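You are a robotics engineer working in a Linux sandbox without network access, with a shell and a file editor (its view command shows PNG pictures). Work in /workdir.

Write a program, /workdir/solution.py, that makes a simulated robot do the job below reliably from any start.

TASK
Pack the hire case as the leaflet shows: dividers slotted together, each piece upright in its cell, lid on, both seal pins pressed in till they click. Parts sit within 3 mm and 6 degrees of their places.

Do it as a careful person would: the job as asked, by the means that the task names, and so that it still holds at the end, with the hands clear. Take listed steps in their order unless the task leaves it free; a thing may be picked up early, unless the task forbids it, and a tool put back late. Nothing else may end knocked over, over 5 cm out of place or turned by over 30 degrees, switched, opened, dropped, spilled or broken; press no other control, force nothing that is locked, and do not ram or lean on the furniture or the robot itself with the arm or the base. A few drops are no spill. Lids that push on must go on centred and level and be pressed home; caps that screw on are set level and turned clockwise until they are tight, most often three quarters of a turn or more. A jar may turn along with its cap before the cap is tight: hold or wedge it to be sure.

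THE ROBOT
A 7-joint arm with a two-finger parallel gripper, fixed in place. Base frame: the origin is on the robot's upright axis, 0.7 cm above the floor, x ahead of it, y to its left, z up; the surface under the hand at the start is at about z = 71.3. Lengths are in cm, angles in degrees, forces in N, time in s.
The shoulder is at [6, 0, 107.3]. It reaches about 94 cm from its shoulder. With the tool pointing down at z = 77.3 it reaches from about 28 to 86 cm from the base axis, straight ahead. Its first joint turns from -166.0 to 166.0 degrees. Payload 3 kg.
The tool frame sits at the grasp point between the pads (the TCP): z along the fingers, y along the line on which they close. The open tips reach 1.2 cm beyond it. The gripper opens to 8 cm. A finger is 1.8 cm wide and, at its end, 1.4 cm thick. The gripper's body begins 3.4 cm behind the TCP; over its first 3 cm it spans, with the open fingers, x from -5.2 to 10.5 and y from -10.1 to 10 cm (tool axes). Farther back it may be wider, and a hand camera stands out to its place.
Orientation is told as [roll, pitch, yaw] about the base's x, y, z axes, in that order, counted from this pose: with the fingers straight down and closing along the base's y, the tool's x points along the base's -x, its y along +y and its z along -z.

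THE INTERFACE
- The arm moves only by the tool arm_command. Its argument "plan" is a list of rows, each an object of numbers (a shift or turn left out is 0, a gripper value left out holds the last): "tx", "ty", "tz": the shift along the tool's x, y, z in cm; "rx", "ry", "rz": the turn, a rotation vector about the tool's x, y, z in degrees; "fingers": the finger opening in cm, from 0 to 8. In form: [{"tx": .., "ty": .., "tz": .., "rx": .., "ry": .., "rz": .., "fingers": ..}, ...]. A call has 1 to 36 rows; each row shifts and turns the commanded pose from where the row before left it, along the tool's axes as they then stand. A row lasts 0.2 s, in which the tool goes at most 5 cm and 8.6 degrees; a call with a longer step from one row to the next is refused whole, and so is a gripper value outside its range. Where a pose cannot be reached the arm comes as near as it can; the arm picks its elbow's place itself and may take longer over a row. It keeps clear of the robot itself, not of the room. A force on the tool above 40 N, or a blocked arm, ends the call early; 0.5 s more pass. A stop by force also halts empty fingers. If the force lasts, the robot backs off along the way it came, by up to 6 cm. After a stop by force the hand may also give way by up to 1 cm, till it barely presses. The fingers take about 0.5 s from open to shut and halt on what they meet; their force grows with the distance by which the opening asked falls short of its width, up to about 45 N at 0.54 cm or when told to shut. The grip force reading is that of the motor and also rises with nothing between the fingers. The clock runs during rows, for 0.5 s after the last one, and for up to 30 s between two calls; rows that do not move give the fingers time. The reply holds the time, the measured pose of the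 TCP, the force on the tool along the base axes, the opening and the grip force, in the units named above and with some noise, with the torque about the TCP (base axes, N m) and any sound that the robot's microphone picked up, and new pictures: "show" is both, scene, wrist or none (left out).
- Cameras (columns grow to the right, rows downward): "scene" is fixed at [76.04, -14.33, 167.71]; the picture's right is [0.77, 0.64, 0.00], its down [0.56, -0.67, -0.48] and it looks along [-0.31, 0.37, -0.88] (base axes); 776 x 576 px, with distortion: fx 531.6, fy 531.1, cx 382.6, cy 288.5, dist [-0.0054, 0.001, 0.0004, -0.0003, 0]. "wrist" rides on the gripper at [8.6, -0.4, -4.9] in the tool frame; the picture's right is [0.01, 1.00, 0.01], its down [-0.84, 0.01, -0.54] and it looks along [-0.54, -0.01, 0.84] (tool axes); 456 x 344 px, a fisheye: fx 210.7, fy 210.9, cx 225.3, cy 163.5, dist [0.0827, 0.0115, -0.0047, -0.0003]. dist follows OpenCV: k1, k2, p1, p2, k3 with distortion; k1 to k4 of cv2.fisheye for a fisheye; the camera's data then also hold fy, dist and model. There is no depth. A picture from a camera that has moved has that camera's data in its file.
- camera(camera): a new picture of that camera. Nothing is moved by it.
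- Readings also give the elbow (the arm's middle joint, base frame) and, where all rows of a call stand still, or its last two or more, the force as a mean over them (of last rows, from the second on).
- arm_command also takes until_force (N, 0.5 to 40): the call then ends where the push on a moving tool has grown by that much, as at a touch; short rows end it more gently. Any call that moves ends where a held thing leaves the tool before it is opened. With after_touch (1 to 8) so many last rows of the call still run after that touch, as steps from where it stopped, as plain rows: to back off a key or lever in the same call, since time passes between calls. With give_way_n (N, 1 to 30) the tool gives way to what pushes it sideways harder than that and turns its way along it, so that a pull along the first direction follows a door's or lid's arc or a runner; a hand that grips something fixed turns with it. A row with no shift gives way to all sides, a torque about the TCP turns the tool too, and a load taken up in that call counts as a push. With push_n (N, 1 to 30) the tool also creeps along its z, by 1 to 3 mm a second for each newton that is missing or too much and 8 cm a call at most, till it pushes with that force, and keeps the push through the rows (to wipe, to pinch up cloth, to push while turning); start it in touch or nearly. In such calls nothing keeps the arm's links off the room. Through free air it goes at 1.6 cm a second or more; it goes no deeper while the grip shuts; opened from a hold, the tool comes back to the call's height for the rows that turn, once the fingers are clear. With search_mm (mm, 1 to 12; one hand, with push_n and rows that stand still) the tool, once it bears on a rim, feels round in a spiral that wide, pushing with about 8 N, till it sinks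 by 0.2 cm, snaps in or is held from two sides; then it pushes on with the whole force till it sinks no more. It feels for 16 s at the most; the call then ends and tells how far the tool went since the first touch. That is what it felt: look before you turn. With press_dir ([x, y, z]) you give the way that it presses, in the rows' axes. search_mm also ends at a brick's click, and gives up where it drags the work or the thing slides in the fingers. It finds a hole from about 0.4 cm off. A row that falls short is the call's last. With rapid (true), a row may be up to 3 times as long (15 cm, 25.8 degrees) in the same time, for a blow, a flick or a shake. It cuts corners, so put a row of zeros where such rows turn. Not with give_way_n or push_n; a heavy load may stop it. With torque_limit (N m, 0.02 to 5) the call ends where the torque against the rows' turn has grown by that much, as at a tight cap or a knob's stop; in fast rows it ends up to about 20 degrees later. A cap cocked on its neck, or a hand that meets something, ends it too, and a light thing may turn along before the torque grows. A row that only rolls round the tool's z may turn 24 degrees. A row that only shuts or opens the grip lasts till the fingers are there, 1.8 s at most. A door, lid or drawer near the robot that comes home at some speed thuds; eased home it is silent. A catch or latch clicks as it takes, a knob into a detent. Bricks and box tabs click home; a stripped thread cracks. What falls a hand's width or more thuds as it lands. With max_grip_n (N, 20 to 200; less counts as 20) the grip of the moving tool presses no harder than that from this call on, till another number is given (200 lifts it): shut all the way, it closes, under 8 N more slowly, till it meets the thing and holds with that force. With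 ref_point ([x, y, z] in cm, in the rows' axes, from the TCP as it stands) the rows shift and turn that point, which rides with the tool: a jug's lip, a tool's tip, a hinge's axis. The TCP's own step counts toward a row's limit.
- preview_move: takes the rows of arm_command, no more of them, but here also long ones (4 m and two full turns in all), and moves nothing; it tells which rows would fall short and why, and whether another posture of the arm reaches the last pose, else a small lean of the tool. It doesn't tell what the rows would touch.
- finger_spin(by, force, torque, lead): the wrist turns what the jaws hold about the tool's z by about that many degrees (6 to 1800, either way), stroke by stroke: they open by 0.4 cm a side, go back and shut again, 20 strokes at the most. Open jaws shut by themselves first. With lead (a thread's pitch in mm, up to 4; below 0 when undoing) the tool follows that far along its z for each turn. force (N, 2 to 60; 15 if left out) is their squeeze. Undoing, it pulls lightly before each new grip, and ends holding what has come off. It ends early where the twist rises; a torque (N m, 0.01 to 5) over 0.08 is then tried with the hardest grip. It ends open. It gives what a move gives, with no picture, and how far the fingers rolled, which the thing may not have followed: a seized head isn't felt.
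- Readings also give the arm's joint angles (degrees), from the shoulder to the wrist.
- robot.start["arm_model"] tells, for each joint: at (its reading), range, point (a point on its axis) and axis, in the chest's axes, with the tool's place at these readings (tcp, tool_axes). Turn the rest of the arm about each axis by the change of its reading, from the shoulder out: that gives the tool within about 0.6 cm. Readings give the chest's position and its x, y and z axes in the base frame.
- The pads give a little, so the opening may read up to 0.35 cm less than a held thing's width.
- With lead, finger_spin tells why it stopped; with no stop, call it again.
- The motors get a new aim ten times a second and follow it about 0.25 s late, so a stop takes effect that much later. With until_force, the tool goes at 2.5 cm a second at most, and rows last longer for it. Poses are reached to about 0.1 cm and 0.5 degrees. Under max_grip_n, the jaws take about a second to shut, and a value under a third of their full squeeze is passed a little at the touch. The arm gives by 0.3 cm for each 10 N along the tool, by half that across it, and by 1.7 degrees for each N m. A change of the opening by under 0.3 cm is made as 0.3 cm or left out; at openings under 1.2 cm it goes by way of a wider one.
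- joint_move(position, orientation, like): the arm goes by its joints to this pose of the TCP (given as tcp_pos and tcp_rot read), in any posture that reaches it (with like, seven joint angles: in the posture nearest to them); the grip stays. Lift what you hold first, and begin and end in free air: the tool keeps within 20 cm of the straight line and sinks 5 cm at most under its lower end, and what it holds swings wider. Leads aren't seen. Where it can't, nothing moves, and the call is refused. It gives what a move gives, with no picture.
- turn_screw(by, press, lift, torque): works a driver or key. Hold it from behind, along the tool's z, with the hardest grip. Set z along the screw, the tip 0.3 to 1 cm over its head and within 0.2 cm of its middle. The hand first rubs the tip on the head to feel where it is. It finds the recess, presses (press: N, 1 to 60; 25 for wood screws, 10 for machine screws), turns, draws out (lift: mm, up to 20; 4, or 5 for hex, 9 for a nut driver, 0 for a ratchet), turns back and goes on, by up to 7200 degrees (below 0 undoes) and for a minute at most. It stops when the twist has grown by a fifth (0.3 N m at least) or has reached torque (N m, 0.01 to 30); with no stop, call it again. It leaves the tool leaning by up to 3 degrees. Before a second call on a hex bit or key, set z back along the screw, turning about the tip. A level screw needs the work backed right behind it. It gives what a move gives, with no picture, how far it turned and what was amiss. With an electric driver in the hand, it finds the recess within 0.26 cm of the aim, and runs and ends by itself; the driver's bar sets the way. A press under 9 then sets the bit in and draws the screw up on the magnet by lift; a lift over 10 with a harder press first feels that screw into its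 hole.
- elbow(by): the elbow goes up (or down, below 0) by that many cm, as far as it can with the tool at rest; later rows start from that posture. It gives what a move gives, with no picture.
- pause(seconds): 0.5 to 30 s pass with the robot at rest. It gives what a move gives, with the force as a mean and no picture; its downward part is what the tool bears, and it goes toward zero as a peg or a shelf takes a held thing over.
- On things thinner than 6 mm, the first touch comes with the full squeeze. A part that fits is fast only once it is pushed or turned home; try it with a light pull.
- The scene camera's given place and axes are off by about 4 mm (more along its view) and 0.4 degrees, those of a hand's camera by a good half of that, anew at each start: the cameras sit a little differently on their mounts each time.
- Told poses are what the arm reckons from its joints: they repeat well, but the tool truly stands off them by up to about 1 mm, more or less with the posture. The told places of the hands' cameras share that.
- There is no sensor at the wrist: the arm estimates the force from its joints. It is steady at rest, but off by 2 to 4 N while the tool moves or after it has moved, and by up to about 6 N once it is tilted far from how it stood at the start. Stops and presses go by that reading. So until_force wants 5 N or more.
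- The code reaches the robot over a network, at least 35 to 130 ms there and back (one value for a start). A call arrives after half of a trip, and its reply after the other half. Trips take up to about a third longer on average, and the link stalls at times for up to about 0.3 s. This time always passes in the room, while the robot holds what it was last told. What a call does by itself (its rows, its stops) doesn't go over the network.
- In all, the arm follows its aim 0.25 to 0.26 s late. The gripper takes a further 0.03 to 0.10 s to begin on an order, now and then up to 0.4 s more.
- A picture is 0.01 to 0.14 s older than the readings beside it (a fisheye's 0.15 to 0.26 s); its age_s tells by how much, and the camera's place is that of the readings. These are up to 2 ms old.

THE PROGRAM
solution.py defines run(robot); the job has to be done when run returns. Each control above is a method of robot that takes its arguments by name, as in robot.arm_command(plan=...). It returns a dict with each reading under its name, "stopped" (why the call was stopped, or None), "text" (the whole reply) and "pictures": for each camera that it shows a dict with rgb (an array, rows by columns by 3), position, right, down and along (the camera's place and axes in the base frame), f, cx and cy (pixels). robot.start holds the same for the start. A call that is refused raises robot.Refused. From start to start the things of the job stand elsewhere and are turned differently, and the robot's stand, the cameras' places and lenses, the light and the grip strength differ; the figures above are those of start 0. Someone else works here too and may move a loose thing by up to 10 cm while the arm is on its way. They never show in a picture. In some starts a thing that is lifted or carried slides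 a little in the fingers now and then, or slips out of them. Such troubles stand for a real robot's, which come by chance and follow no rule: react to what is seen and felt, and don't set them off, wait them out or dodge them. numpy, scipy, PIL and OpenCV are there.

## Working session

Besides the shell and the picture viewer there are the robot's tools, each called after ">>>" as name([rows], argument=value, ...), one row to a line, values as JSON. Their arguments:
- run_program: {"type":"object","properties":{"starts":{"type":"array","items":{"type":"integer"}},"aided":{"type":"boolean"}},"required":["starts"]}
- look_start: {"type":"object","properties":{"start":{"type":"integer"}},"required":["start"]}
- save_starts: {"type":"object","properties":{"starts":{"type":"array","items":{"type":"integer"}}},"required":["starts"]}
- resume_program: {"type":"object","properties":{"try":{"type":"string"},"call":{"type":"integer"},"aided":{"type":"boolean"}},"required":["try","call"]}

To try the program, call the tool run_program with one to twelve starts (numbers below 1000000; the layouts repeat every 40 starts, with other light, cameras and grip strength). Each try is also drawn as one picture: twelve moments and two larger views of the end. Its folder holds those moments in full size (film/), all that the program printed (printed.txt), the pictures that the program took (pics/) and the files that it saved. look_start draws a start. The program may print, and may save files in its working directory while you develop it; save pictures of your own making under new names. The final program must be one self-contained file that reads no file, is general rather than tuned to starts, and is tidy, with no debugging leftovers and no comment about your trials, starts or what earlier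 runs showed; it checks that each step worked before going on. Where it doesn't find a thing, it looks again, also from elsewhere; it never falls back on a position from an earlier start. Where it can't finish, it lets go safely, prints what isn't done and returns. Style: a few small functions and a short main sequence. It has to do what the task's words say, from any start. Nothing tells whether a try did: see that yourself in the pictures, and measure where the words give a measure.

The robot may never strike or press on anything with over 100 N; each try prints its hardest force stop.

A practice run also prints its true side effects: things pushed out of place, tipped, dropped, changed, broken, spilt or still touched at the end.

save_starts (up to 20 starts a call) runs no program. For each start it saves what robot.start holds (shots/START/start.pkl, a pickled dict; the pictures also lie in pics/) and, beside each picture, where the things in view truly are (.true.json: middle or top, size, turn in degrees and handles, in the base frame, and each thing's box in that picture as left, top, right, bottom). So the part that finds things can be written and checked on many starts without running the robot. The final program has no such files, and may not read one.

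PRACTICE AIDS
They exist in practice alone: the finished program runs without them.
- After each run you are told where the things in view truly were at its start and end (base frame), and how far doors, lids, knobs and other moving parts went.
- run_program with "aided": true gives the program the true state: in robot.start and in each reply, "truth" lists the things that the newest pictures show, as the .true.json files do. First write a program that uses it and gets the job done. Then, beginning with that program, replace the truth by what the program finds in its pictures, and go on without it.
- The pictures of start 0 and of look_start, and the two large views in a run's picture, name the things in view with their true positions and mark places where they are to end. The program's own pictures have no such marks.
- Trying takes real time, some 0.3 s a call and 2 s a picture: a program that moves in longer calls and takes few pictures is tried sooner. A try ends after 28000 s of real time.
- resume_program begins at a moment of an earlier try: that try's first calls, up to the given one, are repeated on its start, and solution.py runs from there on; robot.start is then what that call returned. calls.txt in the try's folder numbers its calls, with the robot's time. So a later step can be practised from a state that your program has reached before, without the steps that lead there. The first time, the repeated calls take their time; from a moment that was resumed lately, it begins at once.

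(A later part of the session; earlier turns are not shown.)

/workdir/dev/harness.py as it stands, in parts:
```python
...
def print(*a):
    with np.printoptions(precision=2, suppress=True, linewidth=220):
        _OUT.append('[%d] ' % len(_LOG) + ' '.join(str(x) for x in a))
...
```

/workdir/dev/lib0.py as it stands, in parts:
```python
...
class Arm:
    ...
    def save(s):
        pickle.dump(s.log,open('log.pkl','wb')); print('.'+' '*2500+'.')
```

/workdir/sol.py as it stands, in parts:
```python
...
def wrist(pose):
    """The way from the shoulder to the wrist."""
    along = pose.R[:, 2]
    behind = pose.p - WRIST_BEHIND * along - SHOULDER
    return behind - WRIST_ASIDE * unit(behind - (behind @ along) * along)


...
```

```bash
cd /workdir; cmp solution.py dev/final_088.py && echo same; nproc
for d in runs/088_start*; do echo $d $(stat -c %y $d/film.png | cut -c12-19) $(stat -c %y $d/solution.py | cut -c12-19) $(stat -c %w $d | cut -c12-19); done; cat src/j_pins.py
```

```text
same
2
runs/088_start325 00:00:00 22:02:56 22:02:56
runs/088_start326 00:00:00 22:02:16 22:02:16
runs/088_start327 00:00:00 22:02:57 22:02:57
runs/088_start328 00:00:00 22:02:14 22:02:14
runs/088_start329 00:00:00 22:02:14 22:02:14
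runs/088_start330 00:00:00 22:01:28 22:01:28
runs/088_start331 00:00:00 22:02:51 22:02:51
runs/088_start332 00:00:00 22:03:04 22:03:04
runs/088_start333 00:00:00 22:01:31 22:01:31
runs/088_start334 00:00:00 22:01:32 22:01:32
runs/088_start335 00:00:00 22:01:35 22:01:35
runs/088_start336 00:00:00 22:02:22 22:02:22


# ---------------------------------------------------------------- step 5: the pins

TAB_TOP = LUG[2] + TAB_THICKNESS
LANE, LANE_SIZE = np.array([0, -8.8, 0]), (8.8, 3.8)        # on the mat, between the case and the tubes
PIN_SPOTS = ((-8, -17), (14, -17), (-30, -17), (-8, 10), (16, 8), (36, 6), (36, -17), (-30, 6))


def slant_grasp(pin, scale, slack=3.0):
    """The grasp of a lying pin with the hand leaning over its head, so that it can be stood on its tip."""
    return Grasp(pin, side_grip(0.6, 1.1, 0, 50), 2 * scale * HEAD_RADIUS, slack, 0, pin)


def moving_grasps(pin, scale):
    """Grasps of a lying pin, at its head from all sides or across its shank, centred on what is between the pads."""
    points = pin(np.vstack(pin_solids(scale) + [ring(SHANK_RADIUS, z, 8) for z in np.arange(-2, 0, 0.3)]))
    holds = [(0.6, aside, 2) for aside in range(0, 360, 15)] + [(-1.3, aside, 4) for aside in (0, 180)]
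    for (along, aside, penalty), pitch in product(holds, range(-24, 45, 4)):
        spot, yaw = pin([0, 0, along]), heading(pin.R[:, 2]) + aside
        x, y, _ = Pose(spot, turn(yaw * Z)).local(points).T
        low, high = np.percentile(y[np.abs(x) < FINGER_WIDTH / 2 + 0.2], [0, 100])
        middle = spot + (low + high) / 2 * towards(yaw + 90)
        pose = Pose(middle + min(0.5 + abs(pitch) / 150, 0.7) * Z, hand(yaw, pitch))
        cost = penalty + abs(wrap(aside, 90)) / 20 + abs(wrap(aside, 180)) / 60 + abs(pitch) / 20
        for slack, rise in ((1.6, 0), (0.8, 0), (1.6, 0.45)):
            yield Grasp(pin, pin.inverse() @ pose.shifted(rise * Z), high - low, slack, cost + 4 * rise, pin)


def tipping_grasps(pin, scale):
    """Grasps of a pin that stands on its head. Their frame lies flat once the pin is sure to fall on its side."""
    tilted = Pose(0.45 * X, turn(-20 * Y))
    holds = [(side_grip(0.3, -0.1, 0, -45), HEAD_RADIUS, 2), (side_grip(0.2, -2.3, 180, 76), SHANK_RADIUS, 3)]
    for yaw, (grip, radius, cost) in product(range(0, 360, 15), holds):
        frame = pin.nudged([0, 0, 0, 0, 0, yaw]) @ tilted.inverse()
        yield Grasp(frame, tilted @ grip, 2 * scale * radius, 1.6, cost, pin)


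def pin_grasps(bench, pin):
    if lean(pin) > 150:
        return list(tipping_grasps(pin, bench.scale))
    lies_flat = abs(lean(pin) - 90) < 2 and not -1.2 < past_mat(pin.p, bench.mat, bench.scale) < 4.5
    slanting = [slant_grasp(pin, bench.scale, slack) for slack in (3.0, 1.6) if lies_flat]
    return slanting + list(moving_grasps(pin, bench.scale))


def examine_pin(bench, head):
    """The pose of the pin whose head is near the point, from two close views, or None."""
    views = [bench.look_at(head, 18, yaw, 14) for yaw in (-20, 100)]
    spots = red_spots(views, head + grid(*[np.arange(-4, 4, 0.2)] * 2))
    if not len(spots):
        return None
    head = min(spots, key=lambda spot: norm(spot - head))
    fit = fit_pin(views, bench.ground(head), abs(past_mat(head, bench.mat, bench.scale)) < 3, bench.scale)
    print("pin", bench.case.local(fit.pose.p), round(wrap(heading(fit.pose.R[:, 2]) - bench.case.yaw)), round(lean(fit.pose)), round(fit.support, 2))  #D
    in_a_cup = any(is_upright(cup.pose) and norm(flat(cup.pose.p - fit.pose.p)) < CUP_RADIUS for cup in bench.cups)
    return fit.pose if fit.support > 0.58 and not in_a_cup else None


def pin_hints(bench):
    """Red spots on the table, first where pins were last, and on top of the lid."""
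    around = grid(*[np.arange(-17, 17, 0.25)] * 2)
    for spot in [pin.p for pin in bench.pins] + [bench.at(x, y, 1).p for x, y in PIN_SPOTS]:
        spots = red_spots([bench.look_at(spot, 26)], spot + around)
        x, y, z = bench.case.local(spots).T
        yield from spots[(outside(x, y, bench.scale * LUG) > 0.5) | (z > RIM[2])][:4]
    if bench.lid:
        top = bench.lid([0, 0, bench.scale * LID[2] + 1])
        spots = red_spots([bench.look_at(top, 26)], top + around)
        yield from spots[outside(*bench.lid.local(spots).T[:2], bench.scale * LID) < 0][:4]


def survey_pins(bench, count):
    """Looks round until it has found that many loose pins."""
    pins = []
    for head in pin_hints(bench):
        if all(norm(head - pin.p) > 2.5 for pin in pins) and (pin := examine_pin(bench, head)):
            pins.append(pin)
        if len(pins) == count:
            break
    bench.pins = pins


def pick_pin(bench, grasp):
    """Closes on a pin after a look whether it is still there."""
    pin = grasp.thing
    view = bench.look_from(at_ease(grasp.pose.shifted(8 * Z)), fingers=grasp.opening)
    fit = refine([view], pin, pin_model(bench.scale), (0.3, 0.3) if lean(pin) > 150 else (0, 0.3, 0.3, 5), (5, 3, 2))
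    print("  grasp", grasp.grip.p, polar(grasp.pose).round(), round(grasp.width, 1), grasp.slack, round(grasp.cost, 1), "relook", pin.local(fit.pose.p), round(fit.support, 2))  #D
    if fit.support < 0.4:
        raise Trouble("the pin has moved")
    bench.take(replace(grasp, frame=fit.pose @ pin.inverse() @ grasp.frame))
    bench.pins = [other for other in bench.pins if other is not pin]
    bench.draw_in(SHANK_LENGTH)


def is_exposed(bench, pin):
    """Whether a jolt may roll a pin off the mat's edge, or the packed case would shut it off."""
    return abs(past_mat(pin([0, 0, 0.5]), bench.mat, bench.scale)) < 0.7 or bench.case.local(pin.p)[1] > RIM[1]


def is_in_lane(bench, pin):
    x, y, _ = bench.mat.local(pin.p) / bench.scale - LANE
    return outside(x, y, LANE_SIZE) < 0


def secure_pins(bench):
    """Lays badly placed pins in the open; one in the lane only where the fingers pass the tubes freely."""
    level = lying(bench.scale * Z, 0)
    for _ in range(4):
        exposed = [pin for pin in bench.pins if is_exposed(bench, pin)]
        pins = exposed or [pin for pin in bench.pins if is_in_lane(bench, pin)]
        if pins and not bench.lid:
            survey_store(bench)
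        grasps = [grasp for pin in pins for grasp in moving_grasps(pin, bench.scale)]
        try:
            grasp = bench.choose(grasps, 0.6, -0.5 if exposed else 0.2)
        except NoRoom:
            return
        try:
            pick_pin(bench, grasp)
            bench.pins.append(bench.put_aside([slant_grasp(level, bench.scale), replace(bench.held, frame=level)]))
        except Trouble:
            bench.let_go()
            survey_pins(bench, 2)


def take_pin(bench, count):
    """Gets one of that many pins into the slanting hand, first laying it elsewhere where there is no room for that."""
    laid = None
    for _ in range(5):
        survey_pins(bench, count)
        pins = [pin for pin in bench.pins if laid and norm(pin.p - laid.p) < 3] or bench.pins
        if not pins:
            raise Trouble("no loose pin is to be seen")
        grasp = bench.choose([grasp for pin in pins for grasp in pin_grasps(bench, pin)], 0.6, -0.5)
        pick_pin(bench, grasp)
        if grasp.cost == 0:
            return bench.lift()
        laid = bench.put_aside([slant_grasp(lying(bench.scale * Z, 0), bench.scale)])
        bench.pins.insert(0, laid)
    raise Trouble("the pin doesn't stay where it is laid")


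def track_lid(bench):
    """Updates the closed case's pose where its lid shows that it has moved."""
    place = bench.at(0, 0, LEDGE[2])
    views = [bench.look_at(bench.case([0, 0, 6]), distance, yaw) for distance, yaw in ((22, 90), (26, 0))]
    guesses = [place, find_lid(views, place.p, bench.scale).pose]
    fit = best_fit(views, guesses, lid_model(bench.scale), LID_DOUBT, (5, 3, 2))
    print("  lid at", place.local(fit.pose.p), round(wrap(fit.pose.yaw - place.yaw, 180), 2), round(fit.support, 2))  #D
    if fit.support < 0.45:
        raise Trouble("the closed case isn't to be seen")
    shift, yaw = flat(place.local(fit.pose.p)), wrap(fit.pose.yaw - place.yaw, 180)
    if norm(shift) > 0.16 or abs(yaw) > 0.6:
        bench.case, bench.lid = bench.case.nudged([*shift, 0, 0, yaw]), fit.pose


def bring_pin(bench, side):
    """Stands a pin in the hole of a tab, with the hand leaning away from the case."""
    track_lid(bench)
    take_pin(bench, 2 if side < 0 else 1)
    seats = [(bench.at(side * HOLE_X, 0, TAB_TOP + 1, 90 - 90 * side + by), abs(by) / 30) for by in range(-60, 61, 15)]
    put = bench.choose([replace(bench.held, frame=seat, slack=0, cost=cost) for seat, cost in seats], 0.3)
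    bench.go(put.pose.shifted(8 * Z))
    if not bench.seat(put.frame, 0.45):
        raise Trouble("the pin doesn't go into its hole")
    bench.release(2)


def straighten_pin(bench, pin, seat):
    """Takes a cocked pin by its head, eases it and brings the head over the hole."""
    grip = min((Pose(HEAD_HEIGHT * 0.8 * Z, hand(yaw)) for yaw in (0, 180)), key=lambda grip: strain(pin @ grip))
    grasp = Grasp(pin, grip, 2 * bench.scale * HEAD_RADIUS, 2.0)
    bench.go(grasp.pose.shifted(5 * Z), fingers=grasp.opening)
    bench.take(grasp)
    bench.arm.feel(bench.arm.aim.shifted(flat(seat.p - pin.p) + 0.3 * Z), 12, 0.15)
    bench.arm.sink(1.0, 12, 0.15)
    print("  straightened", seat.local(bench.load().p), bench.arm.reply.get("heard"))  #D
    bench.release(grasp.slack)


def pin_is_in(bench, side):
    """Looks whether a pin stands in the tab, and presses it home."""
    for jammed in (False, True, True):
        seat = bench.at(side * HOLE_X, 0, TAB_TOP, 90 - 90 * side)
        views = [bench.look_along(seat.nudged([0, 0, 0, 0, 0, 180 - aside * side]), 16, 25)
                 for aside in (20, -50)[:1 + jammed]]
        guesses = [seat.shifted(z * Z) for z in (0, 0.7, 1.4)]
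        fit = best_fit(views, guesses, head_model(bench.scale), (0.2, 0.2, 0.4), (5, 3, 2))
        print("  seen", seat.local(fit.pose.p), round(fit.support, 2))  #D
        if fit.support < 0.5:
            return False
        if jammed:
            straighten_pin(bench, fit.pose, seat)
        left, sound = bench.press(seat.shifted(bench.scale * HEAD_HEIGHT * Z), max(seat.local(fit.pose.p)[2], 0.8), 30)
        if "snap" in sound or "click" in sound or left < 0.15:
            return left > -0.6
        track_lid(bench)
    raise Trouble("the pin doesn't click home")


def seal_case(bench):
    for side in (-1, 1):
        persist(bench, bring_pin, pin_is_in, side)
```

View /workdir/runs/088_start329/film.png

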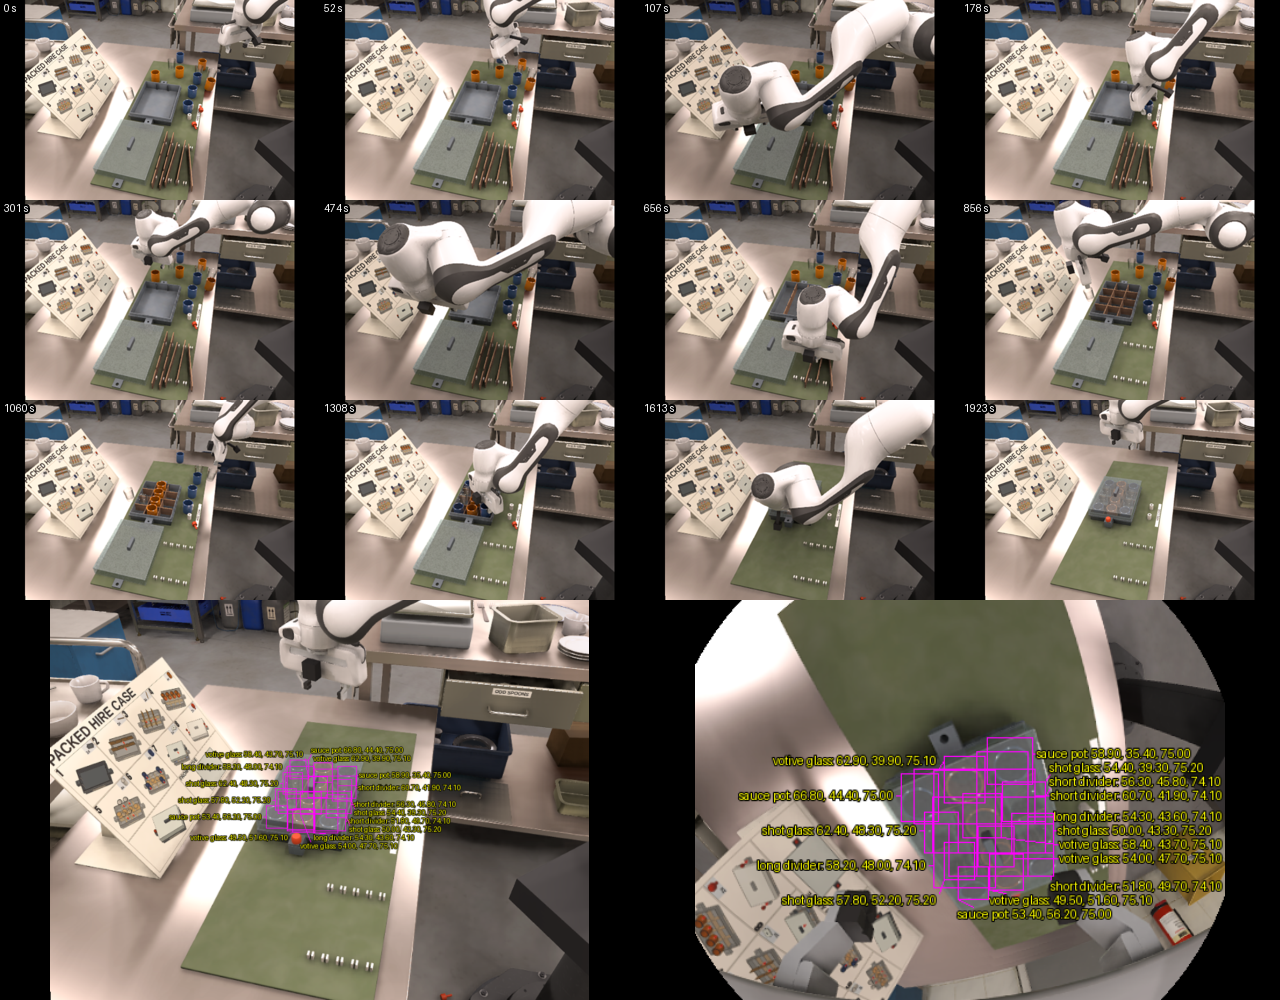

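View /workdir/runs/088_start327/film.png

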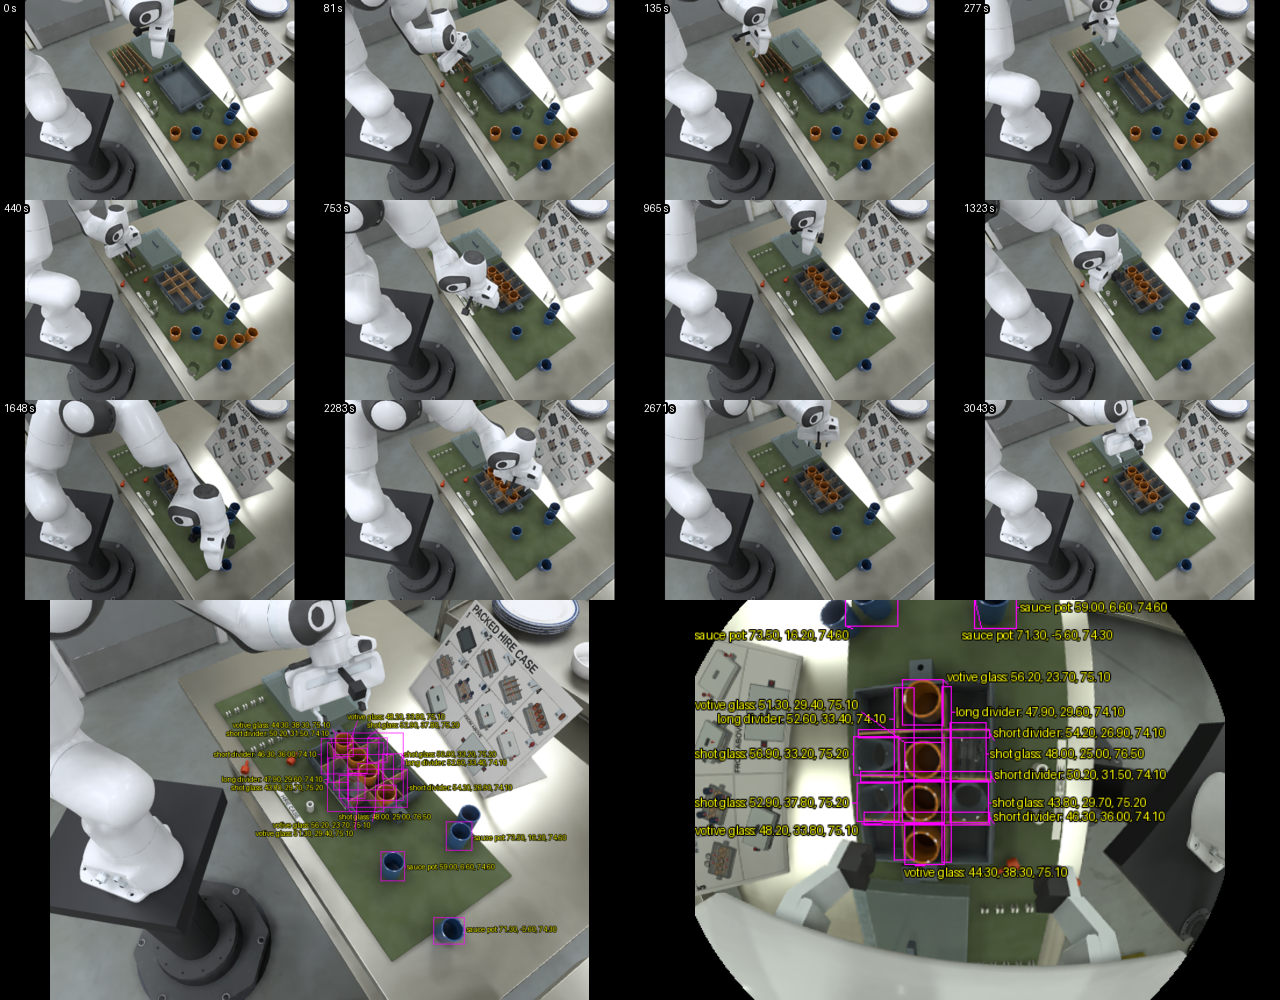

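```bash
cd /workdir; cat > /tmp/strip.py <<'E'
import glob,os,sys
from PIL import Image, ImageDraw
run,lo,hi,out=sys.argv[1],int(sys.argv[2]),int(sys.argv[3]),sys.argv[4]
fs=sorted(glob.glob(f'runs/{run}/pics/*wrist.png'),key=lambda f:int(os.path.basename(f).split('_')[0]))
ns=[int(os.path.basename(f).split('_')[0]) for f in fs]
print(run,'gaps',[(a,b) for a,b in zip(ns,ns[1:]) if b-a>3], ns[-1])
keep=set()
for i in range(len(ns)-1):
    if ns[i+1]-ns[i]>3 and lo<=ns[i]<=hi: keep|=set(range(i-int(sys.argv[5]),i+1+int(sys.argv[6])))
sel=[fs[i] for i in sorted(keep) if i<len(fs)][:30]
W=Image.new('RGB',(6*320,((len(sel)+5)//6)*241))
for i,f in enumerate(sel):
    c=Image.open(f).convert('RGB').resize((320,241),Image.LANCZOS)
    ImageDraw.Draw(c).text((5,5),os.path.basename(f)[:4],fill=(255,255,0))
    W.paste(c,((i%6)*320,(i//6)*241))
W.save(out)
E
python3 /tmp/strip.py 088_start329 540 900 /tmp/s1.png 2 3; python3 /tmp/strip.py 088_start327 340 2000 /tmp/s2.png 0 1
```

```text
088_start329 gaps [(12, 16), (49, 59), (140, 145), (156, 163), (163, 175), (187, 195), (195, 206), (218, 226), (226, 237), (249, 257), (257, 268), (280, 287), (287, 299), (310, 322), (324, 337), (339, 355), (357, 369), (374, 387), (387, 398), (400, 416), (416, 427), (430, 442), (442, 453), (455, 471), (471, 482), (484, 497), (499, 511), (513, 526), (526, 537), (539, 554), (554, 566), (572, 588), (605, 623), (636, 649), (649, 655)] 748
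088_start327 gaps [(12, 16), (35, 43), (56, 65), (65, 78), (92, 100), (100, 113), (126, 134), (134, 146), (159, 167), (167, 179), (191, 199), (199, 211), (222, 235), (237, 250), (252, 265), (267, 283), (289, 301), (301, 313), (315, 331), (331, 335), (335, 351), (353, 366), (431, 438), (526, 533), (613, 620), (693, 702), (765, 772), (857, 864)] 864
```

View /tmp/s1.png

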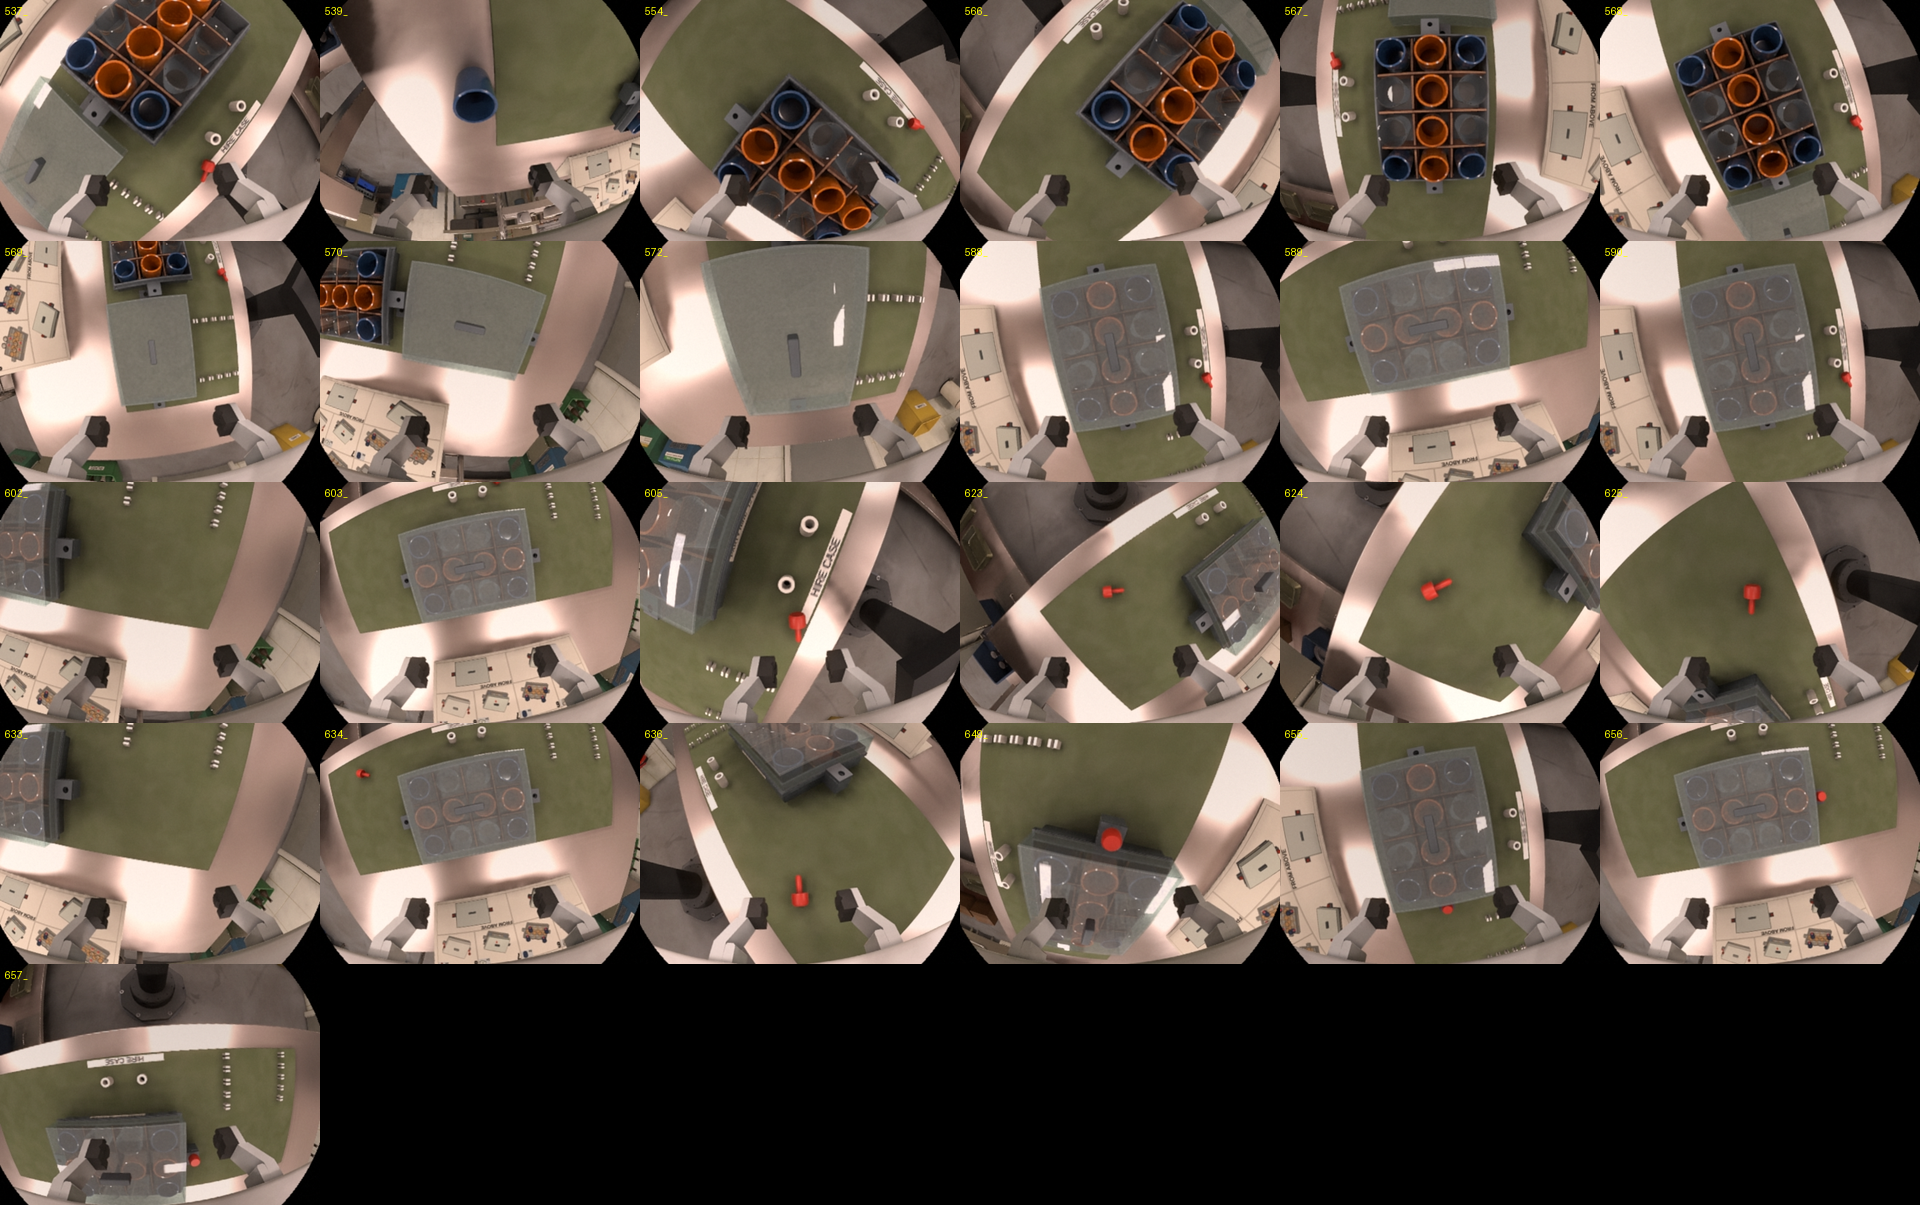

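View /tmp/s2.png

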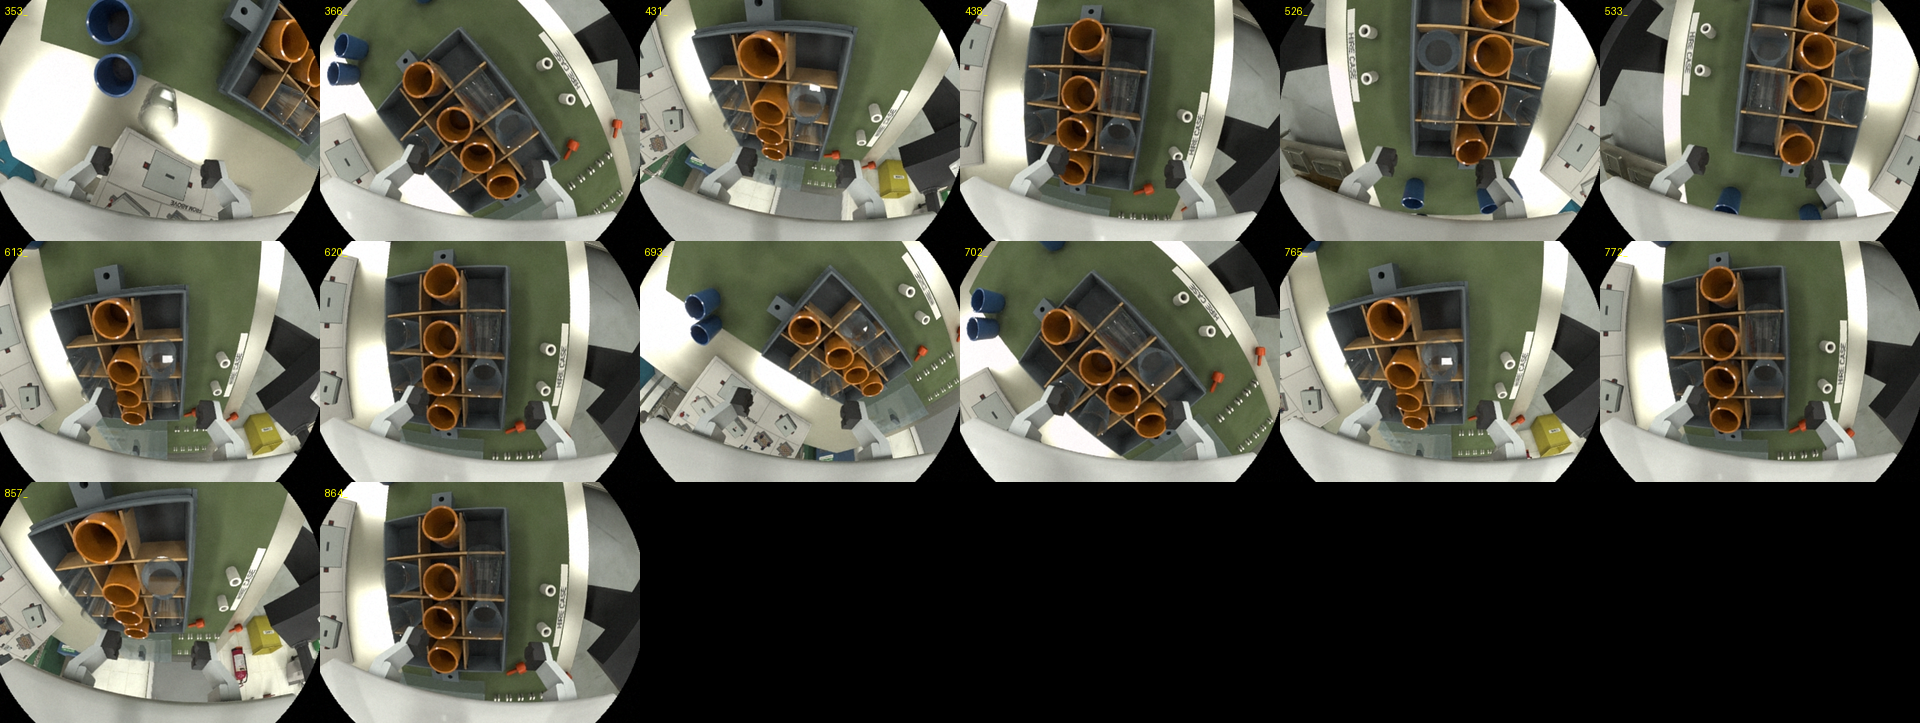

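```bash
cd /workdir && python3 - <<'E'
import glob,os
from PIL import Image, ImageDraw
sel=[n for n in (41,42,43,44,45,46,47,49,59,60,61,62,63,64) if os.path.exists('runs/088_start329/pics/%03d_wrist.png'%n)][:12]
W=Image.new('RGB',(4*456,3*344))
for i,n in enumerate(sel):
    c=Image.open('runs/088_start329/pics/%03d_wrist.png'%n).convert('RGB')
    ImageDraw.Draw(c).text((5,5),str(n),fill=(255,255,0))
    W.paste(c,((i%4)*456,(i//4)*344))
W.save('/tmp/s1.png')
E
sed -n 36,58p runs/088_start329/calls.txt
```

```text
36 133.1 s arm_command
37 134.9 s arm_command
38 136.5 s arm_command
39 138.1 s arm_command
40 140.7 s arm_command
41 143.9 s arm_command
42 149.5 s arm_command
43 155.5 s arm_command
44 161.1 s arm_command
45 167.2 s arm_command
46 172.8 s arm_command
47 177.8 s arm_command
48 183.4 s arm_command
49 188.8 s arm_command
50 192.1 s arm_command
51 197.7 s arm_command
52 202.6 s arm_command
53 205.8 s arm_command
54 211.4 s arm_command
55 216.4 s arm_command
56 222.0 s arm_command
57 227.7 s arm_command
58 233.3 s arm_command
```

View /tmp/s1.png

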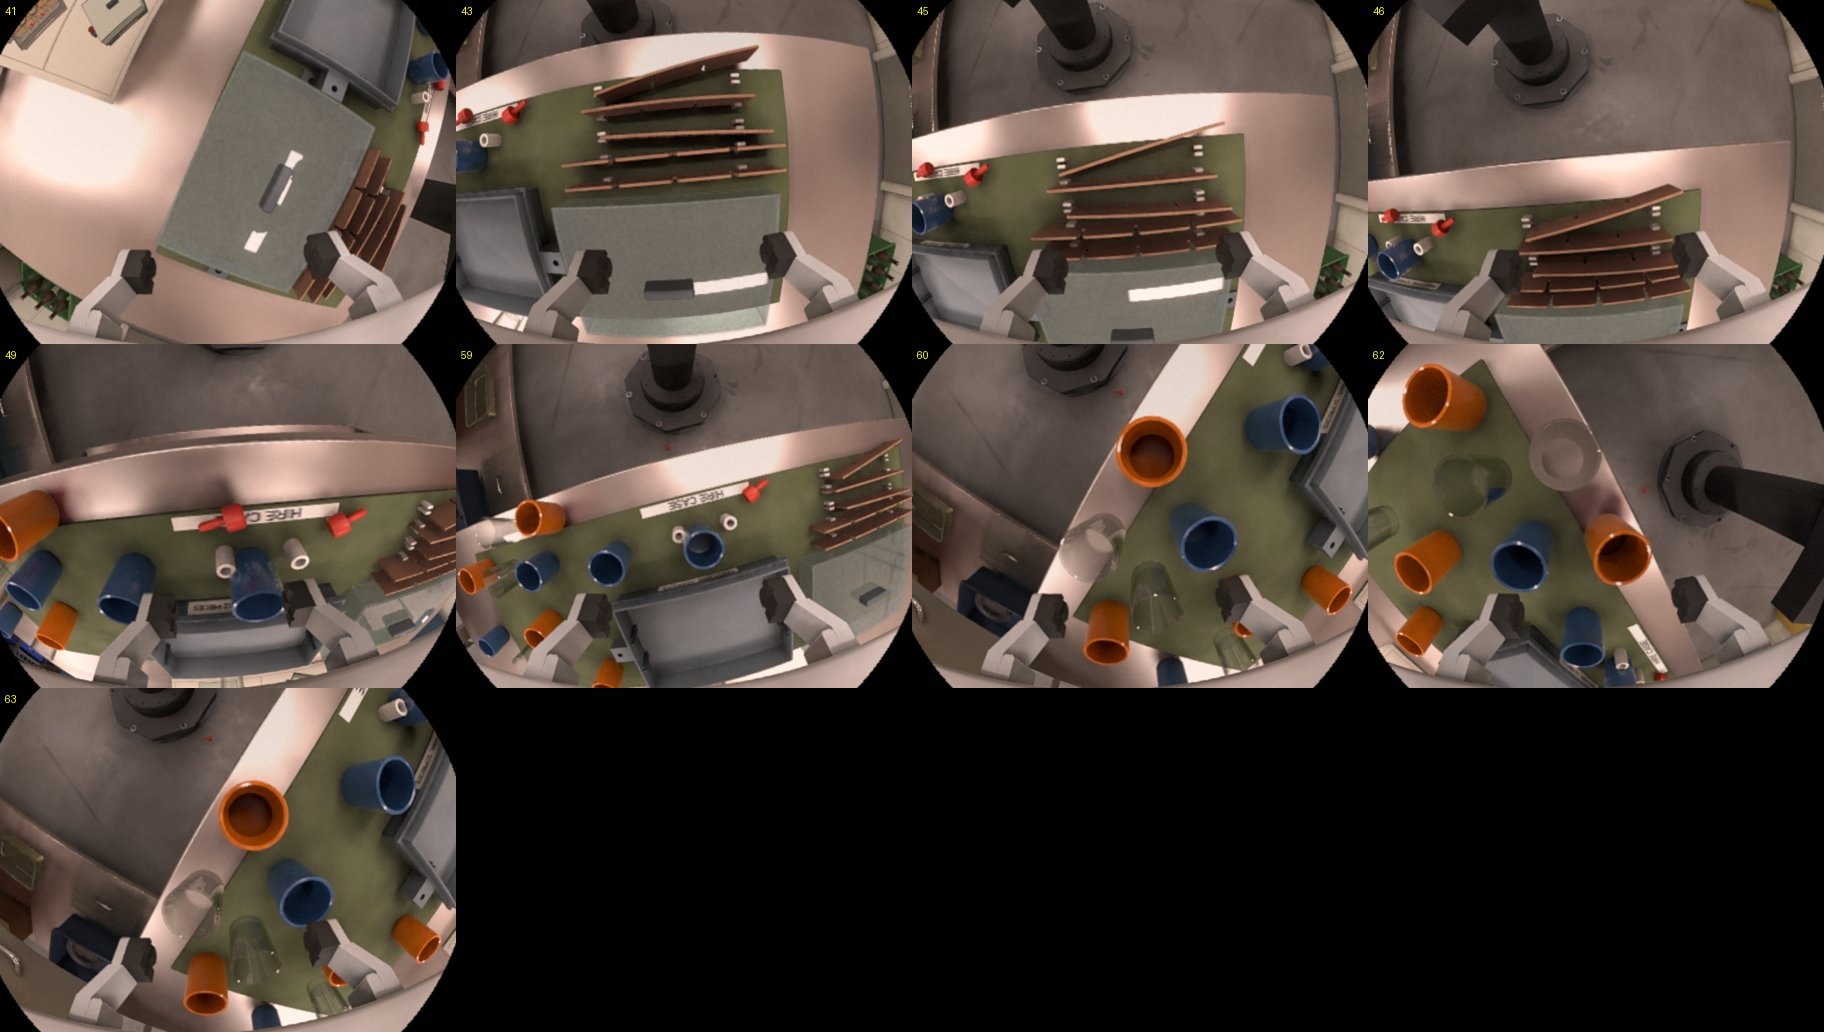

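```bash
cd /workdir && cmp solution.py dev/final_088.py && echo same
```

```text
same
```

>>> run_program(starts=[337,338,339,340])

```text
start 337: the program ran to its end; ended at 1443 s after 549 calls; force stops 0; side effects: none; picture: runs/089_start337/film.png
truly, at the start (base frame, cm): long divider middle [27.9, 56.6, 75.4], turned 132.0 degrees; long divider middle [29.9, 59.7, 75.4], turned -50.0 degrees; short divider middle [21.9, 52.8, 75.4], turned 131.0 degrees; short divider middle [23.9, 54.5, 75.4], turned 131.0 degrees; short divider middle [25.9, 56.3, 75.4], turned 131.0 degrees; shot glass middle [84.9, 21.3, 76.5], turned -55.0 degrees; shot glass middle [66.5, 11.5, 76.5], turned 28.0 degrees; shot glass middle [77.0, 41.3, 76.3], turned -70.0 degrees; shot glass middle [77.8, 34.7, 76.5], turned -56.0 degrees; votive glass middle [66.1, 21.9, 76.4], turned 31.0 degrees; votive glass middle [73.7, 19.3, 76.4], turned -27.0 degrees; votive glass middle [49.6, 20.8, 76.4], turned -30.0 degrees; votive glass middle [59.5, 17.9, 76.4], turned -145.0 degrees; sauce pot middle [68.1, -4.5, 76.0], turned -137.0 degrees; sauce pot middle [71.0, 2.8, 76.3], turned -58.0 degrees; sauce pot middle [76.7, 7.1, 76.3], turned 136.0 degrees
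truly, at the end (base frame, cm): long divider middle [59.6, 44.4, 75.8], turned 131.0 degrees; long divider middle [55.0, 40.4, 75.8], turned -49.0 degrees; short divider middle [53.3, 47.0, 75.8], turned 41.0 degrees; short divider middle [61.3, 37.8, 75.8], turned 41.0 degrees; short divider middle [57.3, 42.3, 75.8], turned 41.0 degrees; shot glass middle [50.8, 40.6, 76.9], turned -27.0 degrees; shot glass middle [60.0, 48.6, 76.9], turned 55.0 degrees; shot glass middle [54.6, 35.9, 76.9], turned -60.0 degrees; shot glass middle [64.0, 44.0, 76.9], turned -45.0 degrees; votive glass middle [59.4, 40.0, 76.8], turned 58.0 degrees; votive glass middle [63.2, 35.5, 76.8], turned 75.0 degrees; votive glass middle [55.4, 44.7, 76.8], turned -20.0 degrees; votive glass middle [51.4, 49.3, 76.8], turned -116.0 degrees; sauce pot middle [58.8, 31.3, 76.7], turned -25.0 degrees; sauce pot middle [56.0, 53.3, 76.7], turned -17.0 degrees; sauce pot middle [68.1, 39.4, 76.7], turned 178.0 degrees
The case is packed and sealed.

start 338: the program ran to its end; ended at 1704 s after 606 calls; force stops 1, the hardest at 58 N; side effects: none; picture: runs/089_start338/film.png
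truly, at the start (base frame, cm): long divider middle [42.3, 25.4, 74.1], turned 91.0 degrees; long divider middle [44.8, 25.5, 74.1], turned 91.0 degrees; short divider middle [34.6, 25.2, 74.1], turned -89.0 degrees; short divider middle [37.2, 25.3, 74.1], turned -95.0 degrees; short divider middle [39.6, 24.4, 74.1], turned 84.0 degrees; shot glass middle [41.9, -35.7, 75.2], turned 18.0 degrees; shot glass middle [57.1, -33.2, 75.2], turned 144.0 degrees; shot glass middle [69.7, -42.6, 74.9], turned 164.0 degrees; shot glass middle [39.9, -8.7, 75.2], turned 125.0 degrees; votive glass middle [57.5, -24.9, 75.1], turned 108.0 degrees; votive glass middle [32.8, -9.3, 74.9], turned 177.0 degrees; votive glass middle [35.1, -46.6, 74.5], turned -160.0 degrees; votive glass middle [69.4, -35.3, 74.8], turned 32.0 degrees; sauce pot middle [33.4, -24.9, 74.8], turned 46.0 degrees; sauce pot middle [45.5, -24.6, 75.0], turned 47.0 degrees; sauce pot middle [37.9, 8.5, 75.0], turned 84.0 degrees
truly, at the end (base frame, cm): long divider middle [57.3, -4.1, 74.5], turned 91.0 degrees; long divider middle [51.5, -4.3, 74.5], turned 91.0 degrees; short divider middle [54.4, -4.2, 74.5], turned -179.0 degrees; short divider middle [54.3, 1.7, 74.5], turned -179.0 degrees; short divider middle [54.5, -10.0, 74.5], turned 2.0 degrees; shot glass middle [60.1, -1.2, 75.5], turned 65.0 degrees; shot glass middle [48.4, -1.4, 75.5], turned -156.0 degrees; shot glass middle [48.5, -7.3, 75.5], turned -164.0 degrees; shot glass middle [60.4, -7.2, 75.5], turned 141.0 degrees; votive glass middle [54.3, -1.3, 75.5], turned 125.0 degrees; votive glass middle [54.5, -13.0, 75.5], turned -121.0 degrees; votive glass middle [54.1, 4.6, 75.5], turned -99.0 degrees; votive glass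 middle [54.4, -7.2, 75.5], turned 32.0 degrees; sauce pot middle [48.6, -13.2, 75.4], turned 90.0 degrees; sauce pot middle [60.5, -12.9, 75.4], turned 78.0 degrees; sauce pot middle [60.0, 4.7, 75.4], turned 70.0 degrees
The case is packed and sealed.

start 339: the program ran to its end; ended at 1589 s after 605 calls; force stops 0; side effects: none; picture: runs/089_start339/film.png
truly, at the start (base frame, cm): long divider middle [14.2, 45.0, 73.8], turned 140.0 degrees; long divider middle [15.9, 47.0, 73.8], turned 140.0 degrees; short divider middle [10.9, 37.3, 73.8], turned 140.0 degrees; short divider middle [10.0, 41.5, 73.8], turned 140.0 degrees; short divider middle [12.4, 42.9, 73.8], turned 140.0 degrees; shot glass middle [26.9, 24.2, 74.9], turned 70.0 degrees; shot glass middle [72.7, 30.6, 74.7], turned -57.0 degrees; shot glass middle [47.5, 14.1, 74.9], turned -163.0 degrees; shot glass middle [62.3, 21.0, 74.9], turned 172.0 degrees; votive glass middle [76.5, 4.9, 74.6], turned 41.0 degrees; votive glass middle [39.7, 12.8, 74.8], turned -68.0 degrees; votive glass middle [65.8, 2.3, 74.8], turned -104.0 degrees; votive glass middle [60.0, 10.4, 74.8], turned -42.0 degrees; sauce pot middle [60.2, -3.5, 74.7], turned -153.0 degrees; sauce pot middle [72.8, 18.3, 74.7], turned -142.0 degrees; sauce pot middle [78.6, 12.4, 74.7], turned -68.0 degrees
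truly, at the end (base frame, cm): long divider middle [47.8, 36.1, 74.2], turned 140.0 degrees; long divider middle [43.9, 31.4, 74.2], turned 140.0 degrees; short divider middle [45.9, 33.8, 74.2], turned 50.0 degrees; short divider middle [50.5, 29.8, 74.2], turned 50.0 degrees; short divider middle [41.2, 37.7, 74.2], turned 50.0 degrees; shot glass middle [44.1, 27.1, 75.3], turned 74.0 degrees; shot glass middle [52.2, 36.4, 75.3], turned -38.0 degrees; shot glass middle [47.4, 40.5, 75.3], turned -128.0 degrees; shot glass middle [39.6, 31.0, 75.3], turned -153.0 degrees; votive glass middle [48.1, 31.8, 75.2], turned 180.0 degrees; votive glass middle [52.9, 27.8, 75.2], turned -17.0 degrees; votive glass middle [38.7, 39.7, 75.2], turned -54.0 degrees; votive glass middle [43.5, 35.7, 75.2], turned -7.0 degrees; sauce pot middle [42.7, 44.4, 75.1], turned -103.0 degrees; sauce pot middle [56.8, 32.6, 75.1], turned -122.0 degrees; sauce pot middle [34.7, 35.1, 75.1], turned -23.0 degrees
The case is packed and sealed.

start 340: the program ran to its end; ended at 1424 s after 562 calls; force stops 0; side effects: none; picture: runs/089_start340/film.png
truly, at the start (base frame, cm): long divider middle [19.5, 50.1, 73.9], turned 132.0 degrees; long divider middle [21.4, 51.8, 73.9], turned 132.0 degrees; short divider middle [13.8, 45.1, 73.9], turned 132.0 degrees; short divider middle [15.7, 46.7, 73.9], turned 132.0 degrees; short divider middle [19.6, 47.1, 73.9], turned 134.0 degrees; shot glass middle [68.0, 34.7, 74.4], turned 17.0 degrees; shot glass middle [42.8, 6.9, 74.7], turned 15.0 degrees; shot glass middle [75.5, 3.3, 74.4], turned 99.0 degrees; shot glass middle [65.9, -5.4, 74.4], turned 35.0 degrees; votive glass middle [37.1, 14.2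, 74.6], turned 169.0 degrees; votive glass middle [78.5, 22.8, 74.6], turned -161.0 degrees; votive glass middle [62.7, 11.7, 74.9], turned -172.0 degrees; votive glass middle [60.1, -10.1, 74.3], turned 40.0 degrees; sauce pot middle [82.8, 13.1, 74.6], turned 52.0 degrees; sauce pot middle [53.7, -4.6, 74.5], turned 20.0 degrees; sauce pot middle [42.2, 17.9, 74.8], turned -93.0 degrees
truly, at the end (base frame, cm): long divider middle [45.9, 33.5, 74.3], turned 132.0 degrees; long divider middle [50.2, 37.4, 74.3], turned 132.0 degrees; short divider middle [44.2, 39.9, 74.3], turned 42.0 degrees; short divider middle [52.0, 31.1, 74.3], turned 42.0 degrees; short divider middle [48.0, 35.5, 74.3], turned 42.0 degrees; shot glass middle [50.4, 41.6, 75.4], turned 28.0 degrees; shot glass middle [41.7, 33.8, 75.4], turned 42.0 degrees; shot glass middle [45.6, 29.3, 75.4], turned -129.0 degrees; shot glass middle [54.4, 37.2, 75.4], turned 47.0 degrees; votive glass middle [54.0, 28.9, 75.3], turned -178.0 degrees; votive glass middle [50.0, 33.4, 75.3], turned -134.0 degrees; votive glass middle [42.1, 42.1, 75.3], turned -145.0 degrees; votive glass middle [46.1, 37.6, 75.3], turned 111.0 degrees; sauce pot middle [49.6, 25.0, 75.2], turned 125.0 degrees; sauce pot middle [37.8, 38.2, 75.2], turned 64.0 degrees; sauce pot middle [46.5, 46.0, 75.2], turned -81.0 degrees
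The case is packed and sealed.
```

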